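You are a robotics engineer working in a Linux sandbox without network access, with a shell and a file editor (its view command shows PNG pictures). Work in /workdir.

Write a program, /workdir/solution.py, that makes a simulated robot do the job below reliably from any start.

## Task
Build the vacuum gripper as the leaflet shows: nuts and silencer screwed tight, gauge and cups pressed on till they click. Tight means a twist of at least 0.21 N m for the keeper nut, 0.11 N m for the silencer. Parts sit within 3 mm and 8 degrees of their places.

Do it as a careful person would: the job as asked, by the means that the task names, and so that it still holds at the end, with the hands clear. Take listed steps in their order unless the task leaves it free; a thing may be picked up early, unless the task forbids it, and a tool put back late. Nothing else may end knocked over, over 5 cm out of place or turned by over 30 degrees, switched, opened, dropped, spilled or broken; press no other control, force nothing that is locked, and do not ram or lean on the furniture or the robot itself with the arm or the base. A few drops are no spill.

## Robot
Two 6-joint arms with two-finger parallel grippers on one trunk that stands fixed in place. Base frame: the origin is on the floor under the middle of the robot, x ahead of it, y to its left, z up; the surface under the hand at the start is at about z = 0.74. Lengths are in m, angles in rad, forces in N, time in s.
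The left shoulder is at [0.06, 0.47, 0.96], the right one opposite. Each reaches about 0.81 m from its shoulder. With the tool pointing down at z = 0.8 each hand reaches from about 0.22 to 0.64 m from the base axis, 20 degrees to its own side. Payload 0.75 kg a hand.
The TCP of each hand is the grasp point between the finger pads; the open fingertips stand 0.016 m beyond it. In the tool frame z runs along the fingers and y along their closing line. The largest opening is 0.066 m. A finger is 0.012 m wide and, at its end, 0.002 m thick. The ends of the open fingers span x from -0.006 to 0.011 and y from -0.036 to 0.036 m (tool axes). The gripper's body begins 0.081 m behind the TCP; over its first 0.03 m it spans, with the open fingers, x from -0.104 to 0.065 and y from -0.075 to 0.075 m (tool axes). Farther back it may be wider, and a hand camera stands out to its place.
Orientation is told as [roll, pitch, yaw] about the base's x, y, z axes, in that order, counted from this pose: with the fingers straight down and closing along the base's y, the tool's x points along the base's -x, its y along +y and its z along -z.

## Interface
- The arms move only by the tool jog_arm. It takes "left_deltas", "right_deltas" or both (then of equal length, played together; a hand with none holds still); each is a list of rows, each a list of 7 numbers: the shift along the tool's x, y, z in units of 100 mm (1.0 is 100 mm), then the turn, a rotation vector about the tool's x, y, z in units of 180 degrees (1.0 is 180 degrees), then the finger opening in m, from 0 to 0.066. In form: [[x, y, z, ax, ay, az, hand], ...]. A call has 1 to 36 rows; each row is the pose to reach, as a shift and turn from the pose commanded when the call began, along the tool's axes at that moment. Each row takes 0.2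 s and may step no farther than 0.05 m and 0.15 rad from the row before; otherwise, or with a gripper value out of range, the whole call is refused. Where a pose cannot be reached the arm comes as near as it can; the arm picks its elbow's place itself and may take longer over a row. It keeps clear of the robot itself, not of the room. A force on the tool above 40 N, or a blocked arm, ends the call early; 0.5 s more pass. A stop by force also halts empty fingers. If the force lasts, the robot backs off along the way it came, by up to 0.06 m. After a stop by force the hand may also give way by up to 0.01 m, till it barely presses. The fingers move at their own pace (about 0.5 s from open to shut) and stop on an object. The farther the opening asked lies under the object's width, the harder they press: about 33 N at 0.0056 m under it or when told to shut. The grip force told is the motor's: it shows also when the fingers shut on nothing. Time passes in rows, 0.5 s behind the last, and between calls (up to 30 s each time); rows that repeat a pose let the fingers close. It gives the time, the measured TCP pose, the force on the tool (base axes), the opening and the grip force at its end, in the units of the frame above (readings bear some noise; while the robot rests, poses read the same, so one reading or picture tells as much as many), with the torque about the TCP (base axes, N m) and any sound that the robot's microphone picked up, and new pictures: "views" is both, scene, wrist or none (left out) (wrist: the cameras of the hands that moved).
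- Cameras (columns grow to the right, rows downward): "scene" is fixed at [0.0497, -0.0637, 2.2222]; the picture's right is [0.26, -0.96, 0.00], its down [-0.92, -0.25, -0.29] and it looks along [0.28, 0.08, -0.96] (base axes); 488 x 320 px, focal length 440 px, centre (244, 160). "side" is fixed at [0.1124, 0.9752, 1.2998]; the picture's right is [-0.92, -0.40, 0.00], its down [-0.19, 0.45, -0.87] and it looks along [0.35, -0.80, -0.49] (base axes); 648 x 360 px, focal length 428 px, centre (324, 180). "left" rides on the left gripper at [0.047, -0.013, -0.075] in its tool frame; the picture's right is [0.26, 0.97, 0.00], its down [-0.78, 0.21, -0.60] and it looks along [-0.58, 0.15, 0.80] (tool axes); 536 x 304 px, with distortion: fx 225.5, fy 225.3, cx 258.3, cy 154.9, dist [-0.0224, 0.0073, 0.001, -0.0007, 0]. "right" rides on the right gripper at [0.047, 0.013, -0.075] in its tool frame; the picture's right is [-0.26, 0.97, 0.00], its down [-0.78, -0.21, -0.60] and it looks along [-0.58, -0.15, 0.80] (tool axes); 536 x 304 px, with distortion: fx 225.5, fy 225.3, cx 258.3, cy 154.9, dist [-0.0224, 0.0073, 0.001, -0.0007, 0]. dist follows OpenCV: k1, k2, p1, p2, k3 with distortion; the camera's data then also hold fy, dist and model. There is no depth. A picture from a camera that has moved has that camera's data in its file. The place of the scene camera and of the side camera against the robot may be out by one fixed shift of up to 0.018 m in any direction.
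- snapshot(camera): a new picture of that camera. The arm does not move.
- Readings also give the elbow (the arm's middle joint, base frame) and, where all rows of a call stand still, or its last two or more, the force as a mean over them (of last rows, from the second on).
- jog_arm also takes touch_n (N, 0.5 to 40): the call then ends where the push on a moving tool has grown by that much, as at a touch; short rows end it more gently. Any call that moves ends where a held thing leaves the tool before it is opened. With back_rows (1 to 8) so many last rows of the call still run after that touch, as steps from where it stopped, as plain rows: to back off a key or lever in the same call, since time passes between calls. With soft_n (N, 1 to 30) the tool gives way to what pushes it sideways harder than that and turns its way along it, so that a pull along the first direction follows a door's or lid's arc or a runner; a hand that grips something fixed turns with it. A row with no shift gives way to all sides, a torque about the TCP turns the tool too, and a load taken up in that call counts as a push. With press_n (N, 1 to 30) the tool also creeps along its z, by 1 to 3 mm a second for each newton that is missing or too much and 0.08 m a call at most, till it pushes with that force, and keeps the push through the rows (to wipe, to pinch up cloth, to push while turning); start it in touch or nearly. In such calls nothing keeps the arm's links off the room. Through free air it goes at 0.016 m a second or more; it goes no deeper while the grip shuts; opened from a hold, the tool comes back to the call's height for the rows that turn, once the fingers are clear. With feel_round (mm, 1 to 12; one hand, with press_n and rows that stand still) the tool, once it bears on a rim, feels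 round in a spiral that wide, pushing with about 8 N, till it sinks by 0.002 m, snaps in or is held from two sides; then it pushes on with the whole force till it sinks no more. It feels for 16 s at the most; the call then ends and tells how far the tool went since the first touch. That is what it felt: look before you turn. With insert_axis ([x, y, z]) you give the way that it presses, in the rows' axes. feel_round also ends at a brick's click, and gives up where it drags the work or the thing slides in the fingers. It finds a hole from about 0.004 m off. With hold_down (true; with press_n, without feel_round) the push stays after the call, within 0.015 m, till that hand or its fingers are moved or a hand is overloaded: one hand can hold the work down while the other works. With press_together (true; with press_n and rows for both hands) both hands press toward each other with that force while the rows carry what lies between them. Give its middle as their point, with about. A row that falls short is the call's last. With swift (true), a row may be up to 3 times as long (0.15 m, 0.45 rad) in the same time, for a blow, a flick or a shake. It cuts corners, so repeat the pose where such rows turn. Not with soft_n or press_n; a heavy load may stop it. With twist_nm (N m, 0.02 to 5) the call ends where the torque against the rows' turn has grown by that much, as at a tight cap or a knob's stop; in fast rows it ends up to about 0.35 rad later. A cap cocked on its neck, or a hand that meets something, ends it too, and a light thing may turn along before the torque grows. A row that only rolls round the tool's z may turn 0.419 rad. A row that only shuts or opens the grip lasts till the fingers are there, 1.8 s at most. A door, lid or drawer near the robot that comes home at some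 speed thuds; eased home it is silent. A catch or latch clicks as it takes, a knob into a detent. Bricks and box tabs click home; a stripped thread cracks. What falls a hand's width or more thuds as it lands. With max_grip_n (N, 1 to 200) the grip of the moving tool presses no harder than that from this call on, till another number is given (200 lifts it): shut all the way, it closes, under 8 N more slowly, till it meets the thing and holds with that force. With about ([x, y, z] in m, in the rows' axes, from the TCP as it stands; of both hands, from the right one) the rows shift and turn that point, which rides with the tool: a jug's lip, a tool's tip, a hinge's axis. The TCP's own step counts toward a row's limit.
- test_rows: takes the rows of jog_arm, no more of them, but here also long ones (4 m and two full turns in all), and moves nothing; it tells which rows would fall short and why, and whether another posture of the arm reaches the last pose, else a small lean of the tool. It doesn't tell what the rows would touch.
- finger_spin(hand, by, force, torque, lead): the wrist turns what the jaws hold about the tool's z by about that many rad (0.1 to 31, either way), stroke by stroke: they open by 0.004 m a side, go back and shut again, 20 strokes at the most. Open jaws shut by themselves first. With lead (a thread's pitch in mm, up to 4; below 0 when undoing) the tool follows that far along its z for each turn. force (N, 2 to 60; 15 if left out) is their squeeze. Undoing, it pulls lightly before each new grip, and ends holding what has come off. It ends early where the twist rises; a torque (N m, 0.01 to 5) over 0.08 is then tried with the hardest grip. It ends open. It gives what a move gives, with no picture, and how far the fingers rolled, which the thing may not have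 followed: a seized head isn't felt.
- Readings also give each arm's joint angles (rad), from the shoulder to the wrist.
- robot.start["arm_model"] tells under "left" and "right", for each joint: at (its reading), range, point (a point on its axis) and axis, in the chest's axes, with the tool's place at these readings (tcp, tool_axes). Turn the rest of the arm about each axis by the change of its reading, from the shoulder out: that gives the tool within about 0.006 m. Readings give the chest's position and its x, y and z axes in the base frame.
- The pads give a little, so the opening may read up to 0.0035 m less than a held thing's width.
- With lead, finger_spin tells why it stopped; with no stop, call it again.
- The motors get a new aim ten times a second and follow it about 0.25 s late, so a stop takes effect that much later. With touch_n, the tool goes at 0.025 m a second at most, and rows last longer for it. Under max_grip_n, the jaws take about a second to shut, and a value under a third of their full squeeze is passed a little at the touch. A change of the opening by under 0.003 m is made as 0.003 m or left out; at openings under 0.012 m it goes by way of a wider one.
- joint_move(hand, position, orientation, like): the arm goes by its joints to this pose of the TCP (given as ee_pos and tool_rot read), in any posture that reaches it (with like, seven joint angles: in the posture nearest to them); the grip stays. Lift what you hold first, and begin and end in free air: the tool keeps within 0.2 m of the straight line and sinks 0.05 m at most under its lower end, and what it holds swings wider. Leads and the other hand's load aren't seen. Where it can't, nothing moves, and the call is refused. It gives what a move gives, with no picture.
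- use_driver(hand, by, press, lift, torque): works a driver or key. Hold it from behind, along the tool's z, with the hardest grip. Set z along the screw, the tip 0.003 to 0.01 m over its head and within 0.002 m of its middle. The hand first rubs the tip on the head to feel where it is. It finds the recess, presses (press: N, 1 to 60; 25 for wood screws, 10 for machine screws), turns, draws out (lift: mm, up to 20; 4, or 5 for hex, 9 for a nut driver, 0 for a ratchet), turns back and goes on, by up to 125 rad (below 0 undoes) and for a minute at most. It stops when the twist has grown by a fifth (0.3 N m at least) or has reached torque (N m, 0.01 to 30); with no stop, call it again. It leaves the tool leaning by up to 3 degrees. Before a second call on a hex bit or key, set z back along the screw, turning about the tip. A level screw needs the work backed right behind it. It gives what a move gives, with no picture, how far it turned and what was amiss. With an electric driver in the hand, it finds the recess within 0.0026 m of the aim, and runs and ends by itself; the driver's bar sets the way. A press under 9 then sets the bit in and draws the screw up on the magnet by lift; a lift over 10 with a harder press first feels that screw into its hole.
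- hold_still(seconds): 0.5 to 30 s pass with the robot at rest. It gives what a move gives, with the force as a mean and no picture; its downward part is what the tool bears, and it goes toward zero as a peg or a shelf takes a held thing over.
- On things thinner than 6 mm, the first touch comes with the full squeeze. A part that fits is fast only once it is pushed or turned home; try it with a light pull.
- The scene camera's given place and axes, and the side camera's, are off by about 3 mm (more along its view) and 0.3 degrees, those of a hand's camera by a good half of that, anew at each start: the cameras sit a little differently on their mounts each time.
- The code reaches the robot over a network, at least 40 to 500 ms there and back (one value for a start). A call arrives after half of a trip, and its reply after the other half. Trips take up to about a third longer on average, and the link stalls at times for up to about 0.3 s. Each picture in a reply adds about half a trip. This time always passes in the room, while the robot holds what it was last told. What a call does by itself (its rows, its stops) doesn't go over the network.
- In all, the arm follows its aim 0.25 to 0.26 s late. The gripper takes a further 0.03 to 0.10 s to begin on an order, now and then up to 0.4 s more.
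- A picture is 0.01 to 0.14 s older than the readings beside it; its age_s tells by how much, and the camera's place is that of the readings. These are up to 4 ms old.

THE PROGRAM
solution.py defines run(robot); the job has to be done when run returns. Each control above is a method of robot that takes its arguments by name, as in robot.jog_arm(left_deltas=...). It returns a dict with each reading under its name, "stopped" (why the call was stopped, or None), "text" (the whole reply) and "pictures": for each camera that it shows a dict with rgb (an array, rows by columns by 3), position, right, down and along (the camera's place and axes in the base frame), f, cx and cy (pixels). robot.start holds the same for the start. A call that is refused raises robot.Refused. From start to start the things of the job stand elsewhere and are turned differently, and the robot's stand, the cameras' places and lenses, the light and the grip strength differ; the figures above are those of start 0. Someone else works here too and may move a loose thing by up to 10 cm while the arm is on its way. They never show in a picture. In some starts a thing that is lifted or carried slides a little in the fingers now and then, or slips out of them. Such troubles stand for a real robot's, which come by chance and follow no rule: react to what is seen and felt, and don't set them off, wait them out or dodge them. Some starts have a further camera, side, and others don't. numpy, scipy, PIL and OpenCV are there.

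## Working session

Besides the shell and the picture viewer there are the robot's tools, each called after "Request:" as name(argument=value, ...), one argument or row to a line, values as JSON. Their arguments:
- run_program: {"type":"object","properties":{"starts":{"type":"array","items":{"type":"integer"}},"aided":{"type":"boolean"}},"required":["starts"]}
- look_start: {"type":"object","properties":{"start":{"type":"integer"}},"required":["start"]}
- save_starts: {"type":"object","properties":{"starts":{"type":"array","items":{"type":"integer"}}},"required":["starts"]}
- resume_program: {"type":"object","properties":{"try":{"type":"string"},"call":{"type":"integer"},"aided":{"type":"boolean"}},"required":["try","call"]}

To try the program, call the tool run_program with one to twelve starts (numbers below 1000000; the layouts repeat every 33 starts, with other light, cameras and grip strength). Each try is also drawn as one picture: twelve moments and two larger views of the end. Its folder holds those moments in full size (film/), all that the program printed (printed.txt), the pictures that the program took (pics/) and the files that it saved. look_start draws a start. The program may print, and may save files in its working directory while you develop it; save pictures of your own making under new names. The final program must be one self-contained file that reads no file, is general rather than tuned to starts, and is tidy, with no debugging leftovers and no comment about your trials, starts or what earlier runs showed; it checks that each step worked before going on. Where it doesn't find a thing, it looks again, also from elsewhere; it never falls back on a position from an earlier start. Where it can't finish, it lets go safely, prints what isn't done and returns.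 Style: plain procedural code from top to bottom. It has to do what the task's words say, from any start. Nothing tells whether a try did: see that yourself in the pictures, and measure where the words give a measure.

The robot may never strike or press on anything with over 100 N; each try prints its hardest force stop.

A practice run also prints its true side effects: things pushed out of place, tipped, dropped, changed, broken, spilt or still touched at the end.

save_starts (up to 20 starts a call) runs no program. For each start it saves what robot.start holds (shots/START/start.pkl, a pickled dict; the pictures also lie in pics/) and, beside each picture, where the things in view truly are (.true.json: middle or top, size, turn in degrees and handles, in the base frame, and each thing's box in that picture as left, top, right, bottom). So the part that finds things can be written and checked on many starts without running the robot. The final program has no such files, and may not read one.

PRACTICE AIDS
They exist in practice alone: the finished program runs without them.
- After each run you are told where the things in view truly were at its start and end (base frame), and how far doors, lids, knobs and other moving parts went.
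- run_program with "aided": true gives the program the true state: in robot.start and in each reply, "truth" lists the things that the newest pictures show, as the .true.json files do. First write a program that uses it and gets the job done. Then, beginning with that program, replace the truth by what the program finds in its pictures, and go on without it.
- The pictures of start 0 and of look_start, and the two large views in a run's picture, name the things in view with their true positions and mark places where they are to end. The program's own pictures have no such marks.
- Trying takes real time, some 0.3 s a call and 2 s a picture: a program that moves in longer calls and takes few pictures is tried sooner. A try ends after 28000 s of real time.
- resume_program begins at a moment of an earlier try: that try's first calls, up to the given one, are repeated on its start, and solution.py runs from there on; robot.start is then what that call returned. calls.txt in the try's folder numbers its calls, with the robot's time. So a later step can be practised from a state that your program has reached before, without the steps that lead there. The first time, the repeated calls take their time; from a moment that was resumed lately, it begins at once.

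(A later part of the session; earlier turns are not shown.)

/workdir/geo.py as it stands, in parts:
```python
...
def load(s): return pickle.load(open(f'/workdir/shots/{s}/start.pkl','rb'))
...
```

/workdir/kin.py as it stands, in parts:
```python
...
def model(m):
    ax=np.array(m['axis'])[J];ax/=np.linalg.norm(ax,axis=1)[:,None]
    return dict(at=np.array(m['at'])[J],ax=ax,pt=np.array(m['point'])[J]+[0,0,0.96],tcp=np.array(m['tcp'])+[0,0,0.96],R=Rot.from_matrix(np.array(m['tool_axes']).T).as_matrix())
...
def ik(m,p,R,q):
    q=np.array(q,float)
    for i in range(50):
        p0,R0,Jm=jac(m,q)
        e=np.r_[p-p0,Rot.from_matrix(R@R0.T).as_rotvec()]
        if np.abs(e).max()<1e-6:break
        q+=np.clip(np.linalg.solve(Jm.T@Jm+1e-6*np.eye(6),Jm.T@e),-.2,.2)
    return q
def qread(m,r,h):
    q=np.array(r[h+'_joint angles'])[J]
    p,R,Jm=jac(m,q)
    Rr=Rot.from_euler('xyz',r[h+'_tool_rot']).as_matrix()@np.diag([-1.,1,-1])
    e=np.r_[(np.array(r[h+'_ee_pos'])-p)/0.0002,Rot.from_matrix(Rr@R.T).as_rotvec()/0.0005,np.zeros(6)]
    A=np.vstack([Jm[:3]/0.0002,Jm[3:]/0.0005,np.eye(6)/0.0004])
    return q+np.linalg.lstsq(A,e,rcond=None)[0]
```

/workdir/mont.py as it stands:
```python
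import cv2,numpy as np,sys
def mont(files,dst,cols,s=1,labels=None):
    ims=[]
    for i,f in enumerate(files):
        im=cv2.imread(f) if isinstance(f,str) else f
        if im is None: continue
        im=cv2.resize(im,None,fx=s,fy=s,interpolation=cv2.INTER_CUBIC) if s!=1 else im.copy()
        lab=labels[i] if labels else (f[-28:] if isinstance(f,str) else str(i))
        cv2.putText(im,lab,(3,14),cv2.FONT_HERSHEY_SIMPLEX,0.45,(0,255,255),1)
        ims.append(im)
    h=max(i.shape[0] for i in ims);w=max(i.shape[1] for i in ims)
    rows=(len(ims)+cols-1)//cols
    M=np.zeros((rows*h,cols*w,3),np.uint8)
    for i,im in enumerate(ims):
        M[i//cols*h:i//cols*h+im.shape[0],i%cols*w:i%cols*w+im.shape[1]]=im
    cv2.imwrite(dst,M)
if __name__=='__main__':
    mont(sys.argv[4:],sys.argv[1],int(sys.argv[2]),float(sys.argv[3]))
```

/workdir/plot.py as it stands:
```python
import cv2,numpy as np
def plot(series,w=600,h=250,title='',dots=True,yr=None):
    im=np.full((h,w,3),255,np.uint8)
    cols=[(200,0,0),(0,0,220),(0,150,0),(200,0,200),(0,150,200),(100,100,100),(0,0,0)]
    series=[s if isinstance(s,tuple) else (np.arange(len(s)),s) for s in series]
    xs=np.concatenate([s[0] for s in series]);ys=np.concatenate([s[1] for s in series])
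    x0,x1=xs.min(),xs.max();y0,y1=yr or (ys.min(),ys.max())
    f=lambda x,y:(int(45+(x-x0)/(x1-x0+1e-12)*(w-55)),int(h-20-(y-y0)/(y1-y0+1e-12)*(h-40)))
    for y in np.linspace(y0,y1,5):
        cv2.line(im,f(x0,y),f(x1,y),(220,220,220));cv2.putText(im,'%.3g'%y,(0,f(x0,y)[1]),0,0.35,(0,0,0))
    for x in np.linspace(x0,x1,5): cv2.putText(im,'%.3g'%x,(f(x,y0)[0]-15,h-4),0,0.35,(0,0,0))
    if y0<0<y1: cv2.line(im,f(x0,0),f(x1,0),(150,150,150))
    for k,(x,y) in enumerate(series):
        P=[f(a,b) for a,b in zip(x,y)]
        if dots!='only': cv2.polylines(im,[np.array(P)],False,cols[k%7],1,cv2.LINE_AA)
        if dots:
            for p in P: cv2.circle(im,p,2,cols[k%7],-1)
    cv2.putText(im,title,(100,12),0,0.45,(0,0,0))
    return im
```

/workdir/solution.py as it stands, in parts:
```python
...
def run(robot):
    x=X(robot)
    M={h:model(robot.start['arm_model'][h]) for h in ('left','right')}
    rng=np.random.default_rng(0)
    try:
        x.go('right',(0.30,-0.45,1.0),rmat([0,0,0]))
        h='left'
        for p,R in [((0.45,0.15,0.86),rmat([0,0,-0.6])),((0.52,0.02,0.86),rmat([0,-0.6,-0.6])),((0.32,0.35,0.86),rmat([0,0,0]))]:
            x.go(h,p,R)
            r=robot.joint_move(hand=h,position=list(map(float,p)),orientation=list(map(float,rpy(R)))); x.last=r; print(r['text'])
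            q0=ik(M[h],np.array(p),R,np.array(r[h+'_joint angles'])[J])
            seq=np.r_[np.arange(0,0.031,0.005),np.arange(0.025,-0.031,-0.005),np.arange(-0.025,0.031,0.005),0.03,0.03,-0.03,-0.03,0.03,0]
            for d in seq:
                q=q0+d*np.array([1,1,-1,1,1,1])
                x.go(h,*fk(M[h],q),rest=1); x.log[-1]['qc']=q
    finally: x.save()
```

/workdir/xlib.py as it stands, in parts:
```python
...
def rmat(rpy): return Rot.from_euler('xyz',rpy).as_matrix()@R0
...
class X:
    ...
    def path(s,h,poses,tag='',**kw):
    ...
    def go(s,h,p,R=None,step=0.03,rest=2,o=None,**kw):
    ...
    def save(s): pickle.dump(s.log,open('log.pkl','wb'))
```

View /workdir/v/a.png

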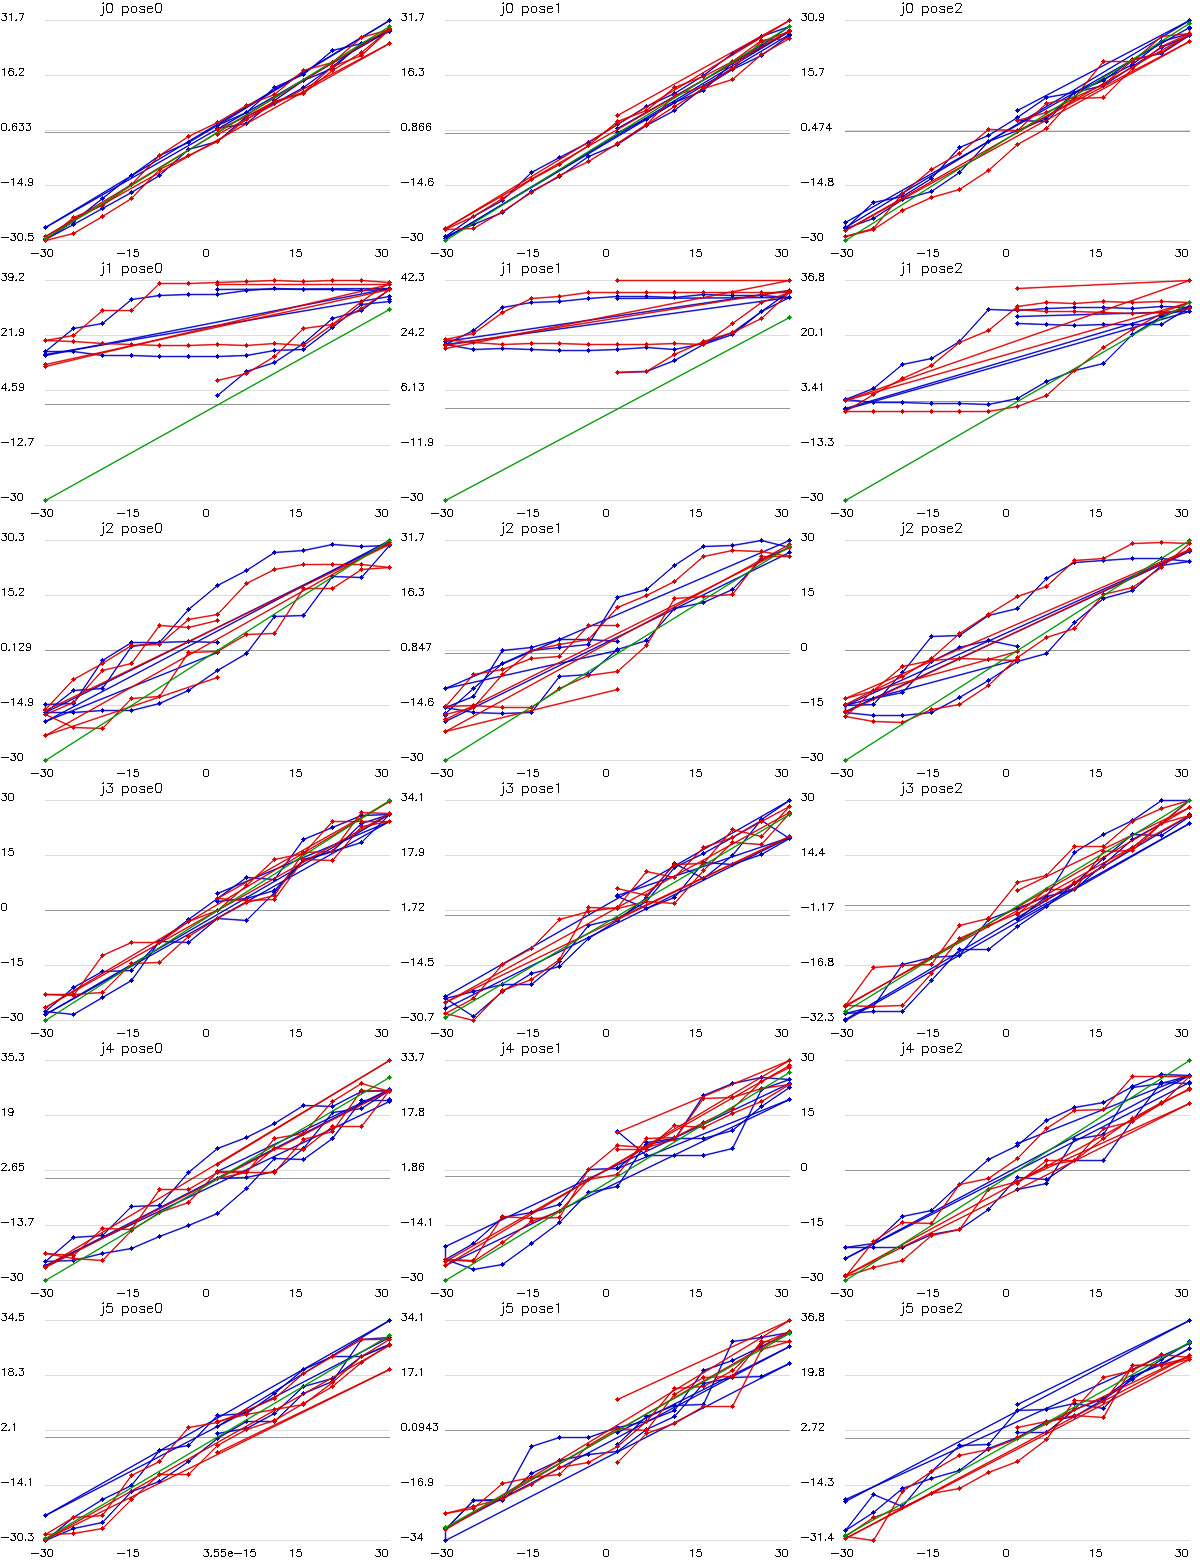

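```bash
cd /workdir; python3 - <<'E'
from kin import *
from xlib import *
from plot import *
from mont import mont
ims=[]
D={}
for s in (0,1):
    L=pickle.load(open(f'runs/005_start{s}/log.pkl','rb'))
    m=model(L[0]['r']['arm_model']['left'])
    E=[e for e in L if 'qc' in e]
    D[s]=(np.array([e['qc'] for e in E]),np.array([qread(m,e['r'],'left') for e in E]))
    if s==0:
        for e in E[:38]:
            r=e['r'];print(((np.array(r['left_joint angles'])[J]-e['qc'])*1000).round(0),(np.array(r['left_joint angles'])[J]/(2*np.pi/4096)).round(1)[[0,1,4]],((np.array(r['left_ee_pos'])-e['cmd'][0])*1000).round(1),r['left_force'],r['left_ft_torque'])
for j in range(6):
    ims.append(plot([(D[s][1][:,j]-D[s][0][:,j])*1000 for s in (0,1)]+[(D[0][0][:,j]-np.repeat(D[0][0][::38,j],38))*100],1300,160,f'j{j}'))
mont(ims,'v/b.png',1,labels=['']*18)
E
```

```text
[1. 3. 2. 3. 0. 1.] [448.5 412.  784.9] [-1.5 -0.1 -2. ] [1.2, -1.4, 3.6] [0.15, 0.2, 0.01]
[-3.  5.  7. -2. -5. -2.] [449.2 416.6 784.9] [-0.5  2.5 -4.7] [-5.1, 4.2, 0.3] [-0.17, -0.14, -0.04]
[-1.  3. 12. -5. -8. -3.] [453.7 418.5 786.2] [-0.9  2.6 -5. ] [-4.7, 4.3, 1.2] [-0.13, -0.2, -0.02]
[ 0.  4. 16. -1. -6. -0.] [457.6 422.4 790.8] [-2.6  3.1 -6.5] [-7.6, 6.2, 0.4] [-0.13, -0.13, -0.05]
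[-2.  7.  9. -4. -1. -3.] [459.6 427.6 797.3] [-1.9  3.7 -5.8] [-6.9, 5.6, -0.9] [-0.03, -0.15, -0.02]
[ 0.  4. 14. -1. -4. -1.] [464.2 428.9 798.6] [-2.6  2.6 -6.2] [-7.1, 5.8, -0.2] [0.02, -0.06, -0.04]
[-1.  6. 13. -4. -4. -3.] [466.8 433.5 801.8] [-1.9  3.8 -6.5] [-9.2, 7.5, -0.3] [-0.15, -0.23, -0.05]
[ 0. 11.  8.  1.  1. -1.] [464.2 433.5 801.8] [-3.1  2.4 -7.5] [-2.9, 1.7, 1.3] [0.14, 0.11, 0.04]
[ 3. 16.  3.  3.  1.  4.] [462.8 433.5 798.6] [-3.7  0.8 -8.8] [2.9, -3.5, 1.3] [0.1, 0.26, 0.06]
[ 1. 21. -2.  4.  6.  5.] [458.3 433.5 798.6] [ -3.6   0.9 -10.1] [2.5, -2.9, 1.6] [0.08, 0.2, 0.02]
[ 3. 26. -5. -1.  6.  3.] [456.3 433.5 795.3] [ -2.7   1.4 -12. ] [6.0, -4.8, -0.1] [0.2, 0.17, -0.01]
[ 1. 31. -6.  4.  7.  2.] [451.8 433.5 792.7] [ -2.9   1.3 -13.7] [6.3, -6.7, 0.5] [0.13, 0.12, 0.05]
[ 2. 34. -6.  3.  9.  7.] [449.2 432.2 790.8] [ -3.9   1.4 -16. ] [6.0, -6.9, 0.6] [0.13, 0.23, 0.05]
[ 2. 39. -6.  3.  7.  3.] [445.9 432.2 786.2] [ -3.8   1.3 -18.4] [8.9, -7.1, -0.2] [0.14, 0.22, 0.06]
[ 4. 44. -1.  1.  2.  6.] [443.9 432.2 779.7] [ -5.    1.7 -22. ] [8.5, -7.9, -1.7] [0.12, 0.22, 0.05]
[ 3. 47. -6. -1.  7.  1.] [440.  430.9 779.7] [ -4.5   2.3 -23.1] [8.1, -7.4, -2.4] [0.08, 0.19, 0.04]
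[ 1. 45.  0.  4.  3.  2.] [435.5 426.3 773.8] [ -5.1   2.5 -22.9] [9.3, -8.1, -1.9] [0.09, 0.22, 0.03]
[-1. 49. -5.  4.  8.  2.] [430.9 425.7 773.8] [ -4.6   2.7 -23.2] [7.1, -5.0, -3.3] [-0.01, 0.03, -0.02]
[-1. 47. -1.  2.  6. -0.] [427.6 421.1 769.2] [ -4.7   3.  -23. ] [7.8, -5.6, -2.6] [0.05, 0.15, 0.02]
[-1. 42.  4. -3.  1. -2.] [430.9 421.1 769.2] [ -3.6   4.4 -21.8] [2.7, -2.4, -3.2] [-0.12, -0.15, -0.02]
[-2. 35.  9. -4. -2. -5.] [433.5 419.8 770.5] [ -3.7   4.8 -20.3] [-0.8, 0.7, -2.9] [-0.12, -0.22, -0.06]
[-2. 30. 12. -4. -6. -1.] [436.8 419.8 771.2] [ -3.7   5.4 -18.7] [-1.6, 1.6, -3.0] [-0.14, -0.24, -0.06]
[-2. 25. 17.  1. -7. -3.] [440.  419.8 773.8] [ -4.5   4.7 -17.4] [-3.8, 3.4, -2.5] [-0.19, -0.2, 0.02]
[ 0. 20. 17. -4. -9. -2.] [444.6 419.8 775.8] [ -3.8   4.  -14.6] [-5.6, 5.1, -2.7] [-0.1, -0.19, -0.06]
[ -3.  15.  18.  -2. -10.  -0.] [445.9 419.8 778.4] [ -2.9   4.6 -12.5] [-5.1, 4.2, -1.2] [-0.07, -0.13, -0.1]
[-1. 10. 16. -7. -8. -0.] [450.5 419.8 782.9] [-2.5  4.4 -9.8] [-7.3, 5.8, -1.2] [-0.13, -0.22, -0.01]
[-2.  7. 12. -5. -4. -5.] [453.1 421.1 788.8] [-1.7  3.9 -6.9] [-9.0, 7.5, -0.9] [-0.08, -0.19, -0.05]
[-2.  2. 17. -1. -9. -2.] [456.3 421.1 788.8] [-1.7  3.6 -6. ] [-7.5, 7.0, -0.6] [-0.08, -0.13, -0.11]
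[-2.  4. 17. -4. -8. -3.] [459.6 425.7 792.7] [-2.3  4.  -6.8] [-8.5, 7.0, 0.4] [-0.12, -0.25, -0.01]
[ 0.  6. 10. -6. -2.  4.] [464.2 430.3 799.9] [-1.7  3.4 -6.2] [-8.4, 8.7, -0.3] [-0.11, -0.2, -0.05]
[-1.  2. 15. -4. -7. -1.] [466.8 430.9 799.9] [-1.6  3.4 -5.4] [-5.3, 4.8, 0.6] [0.06, 0.0, -0.02]
[-1.  2. 13. -4. -7. -1.] [466.8 430.9 799.9] [-1.5  3.2 -5.4] [-4.6, 4.5, 1.4] [0.05, -0.05, -0.03]
[-1.  4. 13. -4. -7. -1.] [466.8 432.2 799.9] [-1.5  3.  -5.5] [-5.6, 4.3, 1.6] [0.04, 0.0, -0.05]
[ 3. 45. -1.  2.  4.  7.] [430.3 419.8 767.9] [ -5.5   1.9 -23. ] [10.6, -6.9, -2.3] [0.14, 0.25, 0.08]
[ 3. 45.  0.  2.  4.  7.] [430.3 419.8 767.9] [ -5.6   2.  -22.8] [8.7, -6.6, -1.3] [0.1, 0.23, 0.06]
[ 2.  6. 10. -6. -4.  4.] [468.7 433.5 801.8] [-2.5  2.3 -6.2] [-6.4, 4.6, 1.0] [-0.03, -0.14, -0.04]
[ 2. 36. -1.  5.  2.  3.] [449.2 433.5 786.2] [ -4.6   1.3 -18.1] [7.8, -7.0, -1.0] [0.14, 0.23, 0.02]
[ 1. 13.  4.  6. 13. -4.] [529.3 514.3 416.6] [ -3.1   3.1 -10.3] [-2.7, 3.7, 3.0] [0.13, 0.19, 0.07]Traceback (most recent call last):
  File "<stdin>", line 16, in <module>
ValueError: operands could not be broadcast together with shapes (111,) (114,) 
```

View /workdir/v/b.png

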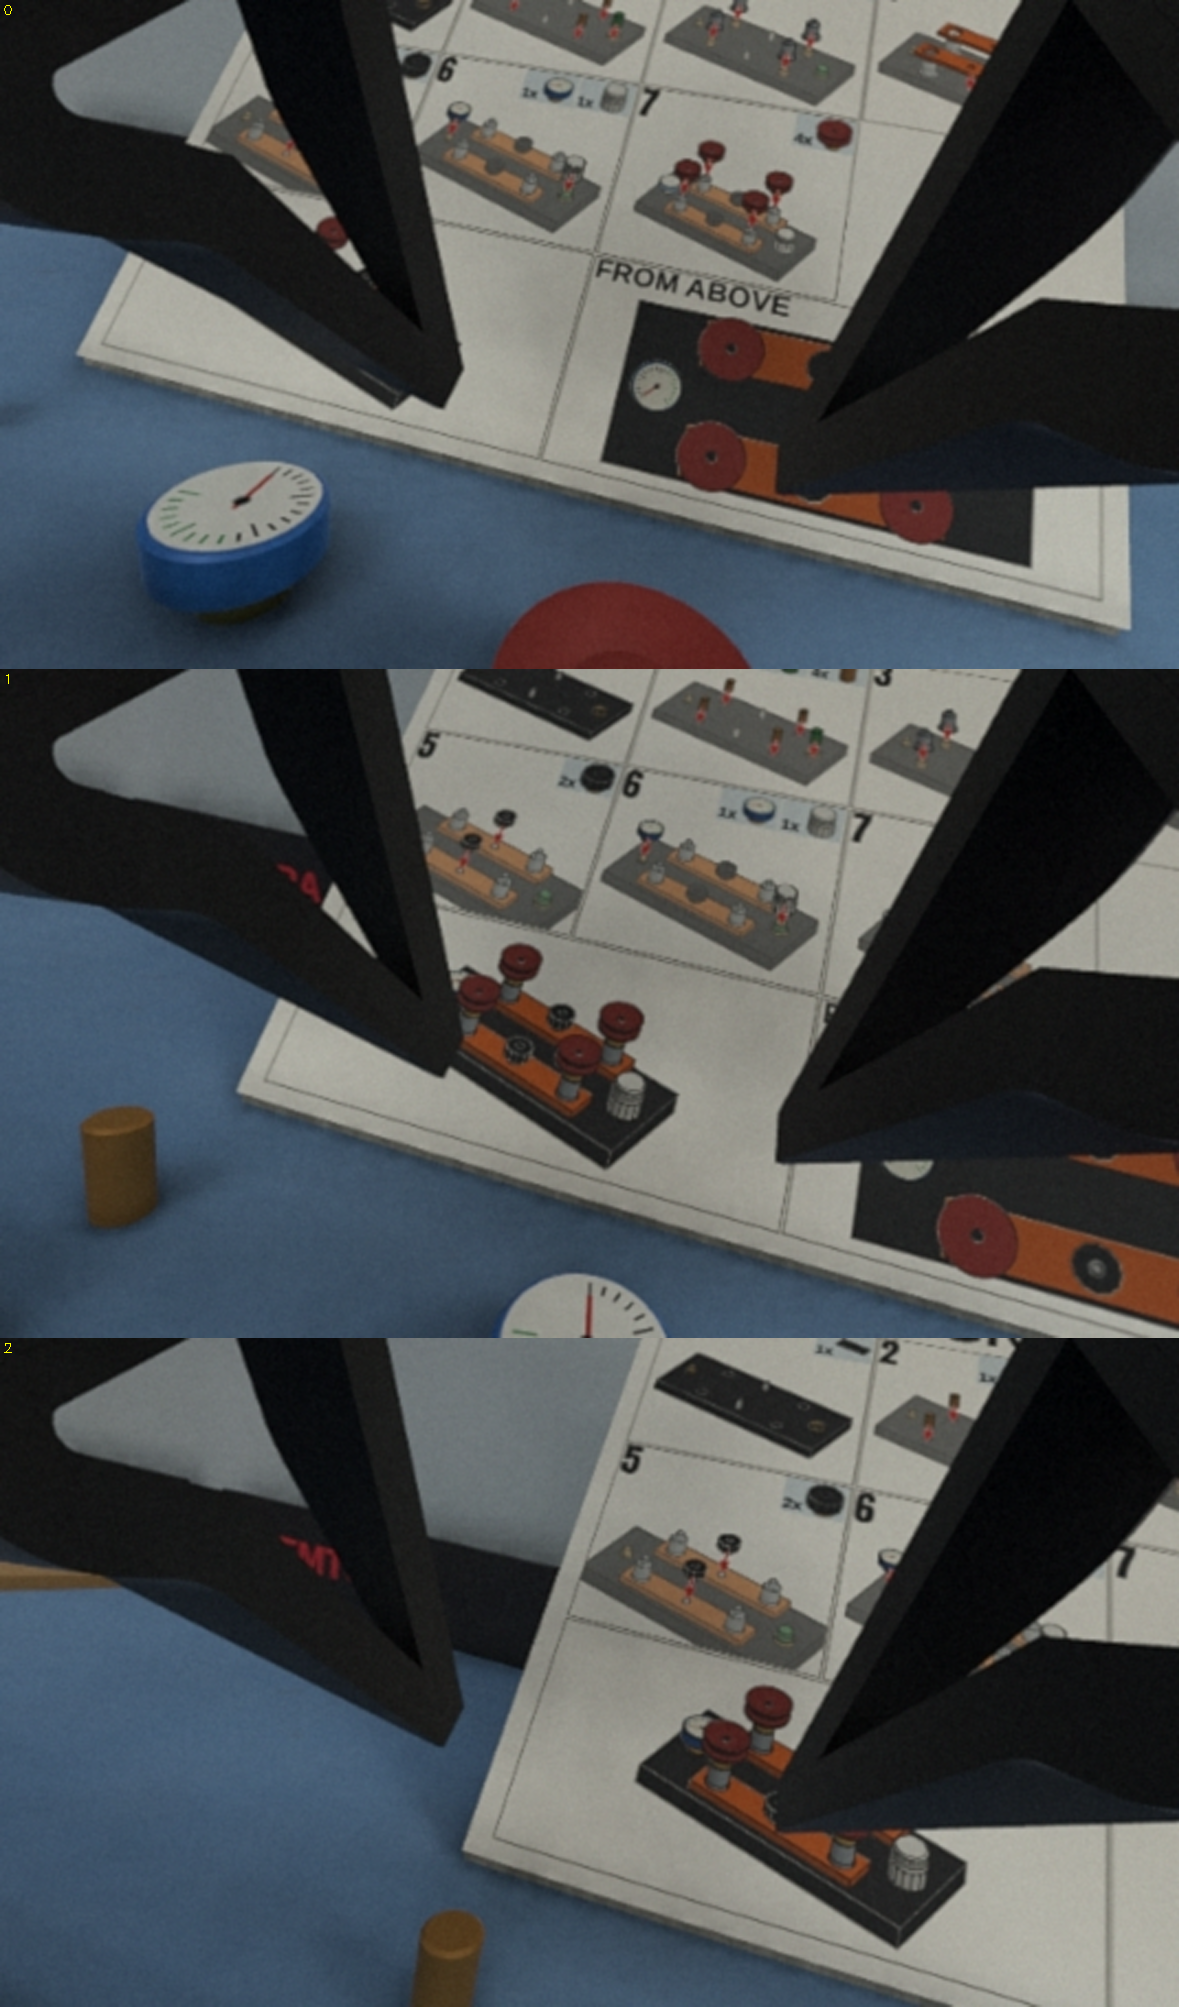

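```bash
cd /workdir; cat > solution.py <<'E'
import sys; sys.path.insert(0,'/workdir')
from xlib import *
from kin import *
def run(robot):
    x=X(robot)
    try:
        x.go('right',(0.30,-0.45,1.0),rmat([0,0,0]))
        h='left'
        p=np.array((0.45,0.15,0.87));R=rmat([0,0,-0.69])
        x.go(h,p,R)
        rad=np.array([0.39,-0.32,0]);rad/=np.linalg.norm(rad);tan=np.array([-rad[1],rad[0],0])
        for name,d,st,n,rest in [('rad',rad,0.0007,22,0),('rad',-rad,0.0007,22,3),('tan',tan,0.0005,14,0),('tan',-tan,0.0005,14,3),('z',np.array([0,0,-1]),0.002,20,0)]:
            for i in range(n):
                p=p+d*st
                x.go(h,p,rest=rest,tag=name)
    finally: x.save()
E
```

```text
(no output)
```

Request:
run_program(
  starts=[0],
)

```text
start 0: the program ran to its end; ended at 122 s after 94 calls; force stops 0; side effects: none; picture: runs/006_start0/film.png
truly, at the start (base frame, m): bronze filter middle [0.628, 0.326, 0.755], turned 137.0 degrees; cup stem middle [0.276, 0.515, 0.765], turned -95.0 degrees; bronze filter middle [0.464, 0.302, 0.755], turned -126.0 degrees; cup stem middle [0.57, 0.592, 0.765], turned 141.0 degrees; bronze filter middle [0.332, 0.14, 0.755], turned -10.0 degrees; cup stem middle [0.392, 0.415, 0.765], turned -36.0 degrees; bronze filter middle [0.456, 0.509, 0.755], turned -3.0 degrees; cup stem middle [0.319, 0.08, 0.765], turned 104.0 degrees; keeper bar middle [0.418, -0.158, 0.745], turned 83.0 degrees; keeper bar middle [0.315, -0.249, 0.745], turned 85.0 degrees; ejector cartridge middle [0.497, 0.405, 0.756], turned 8.0 degrees; bellows cup middle [0.6, 0.092, 0.758], turned -62.0 degrees; bellows cup middle [0.667, -0.318, 0.758], turned 82.0 degrees; bellows cup middle [0.38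, -0.397, 0.758], turned 1.0 degrees; bellows cup middle [0.527, -0.261, 0.758], turned -42.0 degrees; keeper nut middle [0.508, -0.102, 0.75], turned 4.0 degrees
truly, at the end (base frame, m): bronze filter middle [0.628, 0.326, 0.755], turned 137.0 degrees; cup stem middle [0.276, 0.515, 0.765], turned -95.0 degrees; bronze filter middle [0.464, 0.302, 0.755], turned -126.0 degrees; cup stem middle [0.57, 0.592, 0.765], turned 141.0 degrees; bronze filter middle [0.332, 0.14, 0.755], turned -10.0 degrees; cup stem middle [0.392, 0.415, 0.765], turned -36.0 degrees; bronze filter middle [0.456, 0.509, 0.755], turned -3.0 degrees; cup stem middle [0.319, 0.08, 0.765], turned 104.0 degrees; keeper bar middle [0.418, -0.158, 0.745], turned 83.0 degrees; keeper bar middle [0.315, -0.249, 0.745], turned 85.0 degrees; ejector cartridge middle [0.497, 0.405, 0.756], turned 8.0 degrees; bellows cup middle [0.6, 0.092, 0.758], turned -62.0 degrees; bellows cup middle [0.667, -0.318, 0.758], turned 82.0 degrees; bellows cup middle [0.38, -0.397, 0.758], turned 1.0 degrees; bellows cup middle [0.527, -0.261, 0.758], turned -42.0 degrees; keeper nut middle [0.508, -0.102, 0.75], turned 4.0 degrees
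```

```bash
cd /workdir; python3 - <<'E'
from kin import *
from xlib import *
L=pickle.load(open(f'runs/006_start0/log.pkl','rb'))
m=model(L[0]['r']['arm_model']['left'])
rad=np.array([0.39,-0.32,0]);rad/=np.linalg.norm(rad);tan=np.array([-rad[1],rad[0],0]);B=np.array([rad,tan,[0,0,1]])
p0=L[2]['cmd'][0]
np.set_printoptions(precision=1)
for e in L[2:]:
    r=e['r'];q=qread(m,r,'left');qc=ik(m,*e['cmd'],q)
    print(e['tag'],B@(e['cmd'][0]-p0)*1000,B@(r['left_ee_pos']-p0)*1000,((q-qc)*1000).round().astype(int),(B@r['left_force']).round().astype(int))
E
```

```text
 [0. 0. 0.] [ 0.6 -1.6  2.9] [ 2 -5 -2  2  1 -1] [-11   0   0]
rad [ 0.7 -0.   0. ] [ 0.9 -1.4  3. ] [ 2 -7  1  2 -1 -1] [-10   0   0]
rad [ 1.4 -0.   0. ] [ 1.5 -1.4  3.6] [ 2 -8  2  2  1 -1] [-12   0   0]
rad [ 2.1 -0.   0. ] [ 2.5 -1.3  2.8] [ 2 -5 -1  2  1 -1] [-11  -1  -2]
rad [ 2.8 -0.   0. ] [ 2.7 -1.3  2.9] [ 2 -8  3  2 -1 -1] [-12  -1   0]
rad [ 3.5 -0.   0. ] [ 3.5 -1.1  2.9] [ 2 -6  1  2  2 -1] [-11   0   0]
rad [ 4.2 -0.   0. ] [ 3.7 -1.1  3. ] [ 1 -8  3  2  0 -2] [-11   0  -1]
rad [ 4.9 -0.   0. ] [ 4.8 -1.1  3.1] [ 1 -6  1  2  2 -1] [-12  -1  -1]
rad [ 5.6 -0.   0. ] [ 5.  -1.1  3.2] [ 1 -9  5  2 -1 -1] [-10   0   0]
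rad [ 6.3 -0.   0. ] [ 6.2 -1.3  3.6] [ 1 -8  2  3  1 -1] [-12   0  -1]
rad [ 7. -0.  0.] [ 7.1 -1.1  2.8] [ 1 -6  0  3  1 -1] [-12  -1  -1]
rad [ 7.7 -0.   0. ] [ 7.6 -1.2  3.1] [ 1 -8  3  3  0 -1] [-12   0  -1]
rad [ 8.4 -0.   0. ] [ 8.8 -1.1  3.5] [ 1 -6 -1  3  2 -1] [-12   0  -1]
rad [ 9.1 -0.   0. ] [ 9.  -1.   3.6] [ 1 -8  3  3  0 -1] [-10   1  -1]
rad [ 9.8 -0.   0. ] [10.1 -1.   3.8] [ 1 -7 -1  3  2 -1] [-12  -1  -1]
rad [10.5 -0.   0. ] [10.3 -1.   3.9] [ 1 -9  2  3  1 -1] [-11   0  -1]
rad [11.2 -0.   0. ] [11.7 -1.   2.9] [ 1 -5 -1  3  1 -1] [-12   0  -1]
rad [11.9 -0.   0. ] [12. -1.  3.] [ 1 -7  2  3 -1 -1] [-11  -1  -1]
rad [12.6 -0.   0. ] [13.1 -0.8  2.9] [ 1 -5 -2  3  2 -1] [-13  -1   0]
rad [13.3 -0.   0. ] [13.3 -0.8  3. ] [ 1 -7  3  3  0 -1] [-11   0   0]
rad [14. -0.  0.] [14.3 -0.9  2.9] [ 1 -5 -1  3  2 -1] [-12  -1  -1]
rad [14.7 -0.   0. ] [14.5 -0.9  3. ] [ 1 -8  3  3  0 -1] [-10   0   0]
rad [15.4 -0.   0. ] [15.6 -1.   2.9] [ 1 -6  0  3  1 -1] [-13  -1  -1]
rad [14.7 -0.   0. ] [15.8 -1.   3. ] [ 1 -3 -6  3  4 -1] [-9  0  0]
rad [14. -0.  0.] [15.8 -1.   2.9] [  1   0 -11   3   6  -1] [-1 -1  0]
rad [13.3 -0.   0. ] [15.5 -1.   2.5] [  1   4 -15   3   7  -1] [5 0 1]
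rad [12.6 -0.   0. ] [15.3 -1.   2. ] [  1   6 -18   3   9  -1] [4 0 2]
rad [11.9 -0.   0. ] [13.3 -1.   0.2] [  1   8 -15   3  11  -1] [7 1 2]
rad [11.2 -0.   0. ] [12.7 -0.8 -1. ] [  1  11 -16   3  11  -1] [ 7 -1  2]
rad [10.5 -0.   0. ] [11.6 -0.9 -2.3] [  1  13 -16   3  10  -1] [8 0 2]
rad [ 9.8 -0.   0. ] [11.5 -0.9 -2.5] [  1  15 -19   3  12  -1] [6 1 2]
rad [ 9.1 -0.   0. ] [10.2 -0.7 -4.1] [  1  17 -16   3  11  -1] [9 1 0]
rad [ 8.4 -0.   0. ] [ 8.4 -1.  -6.1] [  1  19 -12   3   8  -1] [7 0 0]
rad [ 7.7 -0.   0. ] [ 8.2 -1.  -6.3] [  1  21 -15   3   9  -1] [9 0 0]
rad [ 7. -0.  0.] [ 7.3 -1.1 -8. ] [  1  23 -14   3   9  -1] [10  0  0]
rad [ 6.3 -0.   0. ] [ 6.2 -1.  -8.9] [  1  25 -14   3  10  -1] [10  1  1]
rad [ 5.6 -0.   0. ] [ 6.  -1.  -8.9] [  1  27 -18   3  12  -1] [10  0 -1]
rad [ 4.9 -0.   0. ] [ 4.8 -0.8 -9.7] [  1  28 -16   3  12  -1] [11  0  0]
rad [ 4.2 -0.   0. ] [  3.2  -1.  -11.5] [  1  30 -13   3   9  -1] [12 -1 -1]
rad [ 3.5 -0.   0. ] [  3.1  -0.9 -11.4] [  1  32 -17   3  11  -1] [12  0  0]
rad [ 2.8 -0.   0. ] [  2.3  -0.9 -12.5] [  1  33 -14   3   9  -1] [11 -1 -2]
rad [ 2.1 -0.   0. ] [  1.   -1.  -13.6] [  1  34 -13   3   9  -1] [12  0 -1]
rad [ 1.4 -0.   0. ] [  0.5  -1.  -13.2] [  1  34 -14   3  10  -1] [13  0 -2]
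rad [ 0.7 -0.   0. ] [ -0.5  -0.8 -13.9] [  1  35 -13   3  10  -1] [13  1 -2]
rad [0. 0. 0.] [ -1.3  -1.2 -14.3] [  1  35 -12   3   8  -1] [10  0 -2]
tan [-0.   0.5  0. ] [ -1.3  -1.2 -14.1] [  2  35 -12   3   8   0] [ 9  0 -2]
tan [-0.  1.  0.] [ -1.3  -1.2 -13.8] [  3  33 -12   4   8  -1] [12 -2 -2]
tan [-0.   1.5  0. ] [ -1.4  -0.9 -13.4] [  3  33 -11   3   8   0] [11 -1 -2]
tan [-0.  2.  0.] [ -1.4  -0.  -13.2] [  3  33 -11   3   8  -1] [10  0 -2]
tan [-0.   2.5  0. ] [ -1.4  -0.  -13. ] [  4  32 -11   3   8   0] [ 9  0 -2]
tan [-0.  3.  0.] [ -1.6   0.7 -12.8] [  3  32 -11   3   8   0] [ 8  0 -2]
tan [-0.   3.5  0. ] [ -1.3   1.6 -12.8] [  2  32 -11   3   8  -1] [ 6  0 -2]
tan [-0.  4.  0.] [ -1.4   1.7 -12.6] [  3  30 -10   3   8   0] [ 6  0 -4]
tan [-0.   4.5  0. ] [ -1.5   2.6 -12.1] [  3  30 -10   3   8  -1] [ 5  0 -3]
tan [-0.  5.  0.] [ -1.5   2.6 -11.9] [  4  30 -11   3   7   0] [ 9 -2 -3]
tan [-0.   5.5  0. ] [ -1.2   3.5 -11.8] [ 3 29 -9  3  6 -1] [ 5  0 -2]
tan [-0.  6.  0.] [ -1.1   3.6 -11.6] [ 4 28 -9  3  7  0] [ 6 -1 -2]
tan [-0.   6.5  0. ] [ -1.2   4.5 -11.3] [ 3 27 -9  3  6 -1] [ 6  0 -2]
tan [-0.  7.  0.] [ -1.2   4.5 -11.2] [ 4 27 -9  3  6  0] [ 8  0 -1]
tan [-0.   6.5  0. ] [ -1.2   4.7 -10.9] [ 3 26 -9  3  7 -1] [ 7 -1 -1]
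tan [-0.  6.  0.] [ -1.    4.9 -10.7] [ 1 26 -9  3  7 -2] [ 6  0 -2]
tan [-0.   5.5  0. ] [ -1.    4.9 -10.4] [ 0 25 -9  3  7 -3] [ 5  0 -1]
tan [-0.  5.  0.] [ -0.9   4.8 -10. ] [-1 25 -9  3  7 -4] [ 5  0 -1]
tan [-0.   4.5  0. ] [-0.9  4.7 -9.8] [-2 24 -8  3  6 -5] [ 6  0 -2]
tan [-0.  4.  0.] [-0.9  4.6 -9.5] [-2 23 -7  3  6 -5] [ 5  0 -1]
tan [-0.   3.5  0. ] [-1.1  4.4 -9.3] [-3 23 -7  3  6 -6] [ 6  1 -2]
tan [-0.  3.  0.] [-1.1  3.  -9. ] [-1 22 -7  3  6 -7] [ 4  0 -2]
tan [-0.   2.5  0. ] [-1.1  2.8 -8.8] [-2 21 -7  3  5 -8] [ 4  0 -3]
tan [-0.  2.  0.] [-0.8  2.4 -8.5] [-2 21 -7  3  6 -8] [-2  0 -2]
tan [-0.   1.5  0. ] [-0.6  2.3 -8.1] [-3 21 -9  3  6 -9] [ 3  1 -1]
tan [-0.  1.  0.] [-0.5  1.  -7.8] [-2 21 -9  3  7 -8] [ 2  1 -2]
tan [-0.   0.5  0. ] [-0.4  1.  -7.5] [-2 19 -9  3  7 -8] [ 2  0 -2]
tan [0. 0. 0.] [-0.4  0.3 -7.4] [-1 19 -9  3  6 -6] [ 4  0 -1]
z [ 0.  0. -2.] [-0.3  0.2 -7.3] [ -1  17 -11   3  10  -6] [4 0 0]
z [ 0.  0. -4.] [ 0.8 -0.2 -7.3] [ -1  14 -12   3   8  -6] [8 1 1]
z [ 0.  0. -6.] [ 0.6  0.1 -8.2] [ -1  11 -12   3   9  -6] [7 1 1]
z [ 0.  0. -8.] [ 1.5 -0.6 -8.3] [ -1   9 -14   3   9  -5] [6 0 1]
z [  0.   0. -10.] [ 2.  -0.6 -8.7] [  0   5 -15   3   9  -5] [5 1 1]
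z [  0.   0. -12.] [ 1.8 -0.7 -9.6] [  1   3 -13   3  11  -5] [5 1 1]
z [  0.   0. -14.] [ 2.3 -0.7 -9.8] [  1   0 -15   3  12  -5] [3 1 2]
z [  0.   0. -16.] [  3.1  -0.7 -10.4] [  1  -2 -16   3  11  -5] [3 1 3]
z [  0.   0. -18.] [  3.3  -0.7 -10.7] [  1  -5 -17   3  13  -5] [1 0 3]
z [  0.   0. -20.] [  2.7  -0.8 -12.6] [  0  -8 -12   4  10  -5] [3 1 3]
z [  0.   0. -22.] [  3.   -0.8 -13.9] [  0  -9 -13   4  10  -5] [ 3 -1  3]
z [  0.   0. -24.] [  2.7  -0.8 -16.1] [  0  -8 -13   4  10  -5] [3 0 3]
z [  0.   0. -26.] [  3.   -0.8 -17.6] [  0  -9 -14   4  11  -5] [3 0 3]
z [  0.   0. -28.] [  2.9  -0.7 -21.1] [  0  -5 -15   3  12  -5] [0 0 2]
z [  0.   0. -30.] [  3.1  -0.4 -23.1] [  0  -7 -12   3   9  -5] [3 1 3]
z [  0.   0. -32.] [  3.   -0.9 -23.8] [  1  -8 -14   4  12  -5] [ 2 -1  3]
z [  0.   0. -34.] [  2.4  -0.6 -26.9] [  0  -8 -12   3  12  -5] [0 1 3]
z [  0.   0. -36.] [  3.1  -0.8 -28.5] [  0  -7 -14   4  10  -5] [ 1 -1  3]
z [  0.   0. -38.] [  3.4  -0.7 -29.7] [  0  -9 -14   3  11  -5] [2 0 3]
z [  0.   0. -40.] [  3.2  -0.7 -32.6] [  0  -7 -14   4  11  -5] [0 1 4]
```

```bash
cd /workdir; rm -f v/*.png; python3 - <<'E'
from geo import *
from scipy.optimize import least_squares
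from scipy.spatial.transform import Rotation as Rot
np.set_printoptions(precision=4,suppress=True)
L=pickle.load(open('runs/004_start0/log.pkl','rb'))
P=[e['r']['pictures']['left'] for e in L if e.get('h')=='left' and e['r'].get('pictures')]
from mont import mont
def grid(im,s):
    im=cv2.resize((255*(im[...,::-1]/255.)**0.6).astype(np.uint8),None,fx=s,fy=s,interpolation=cv2.INTER_CUBIC)
    return im
cv2.imwrite('v/a.png',np.vstack([grid(P[1]['rgb'][:200],3.5),grid(P[0]['rgb'][:160],3.5),grid(L[0]['r']['pictures']['left']['rgb'][:220],3.5)]))
E
```

```text
(no output)
```

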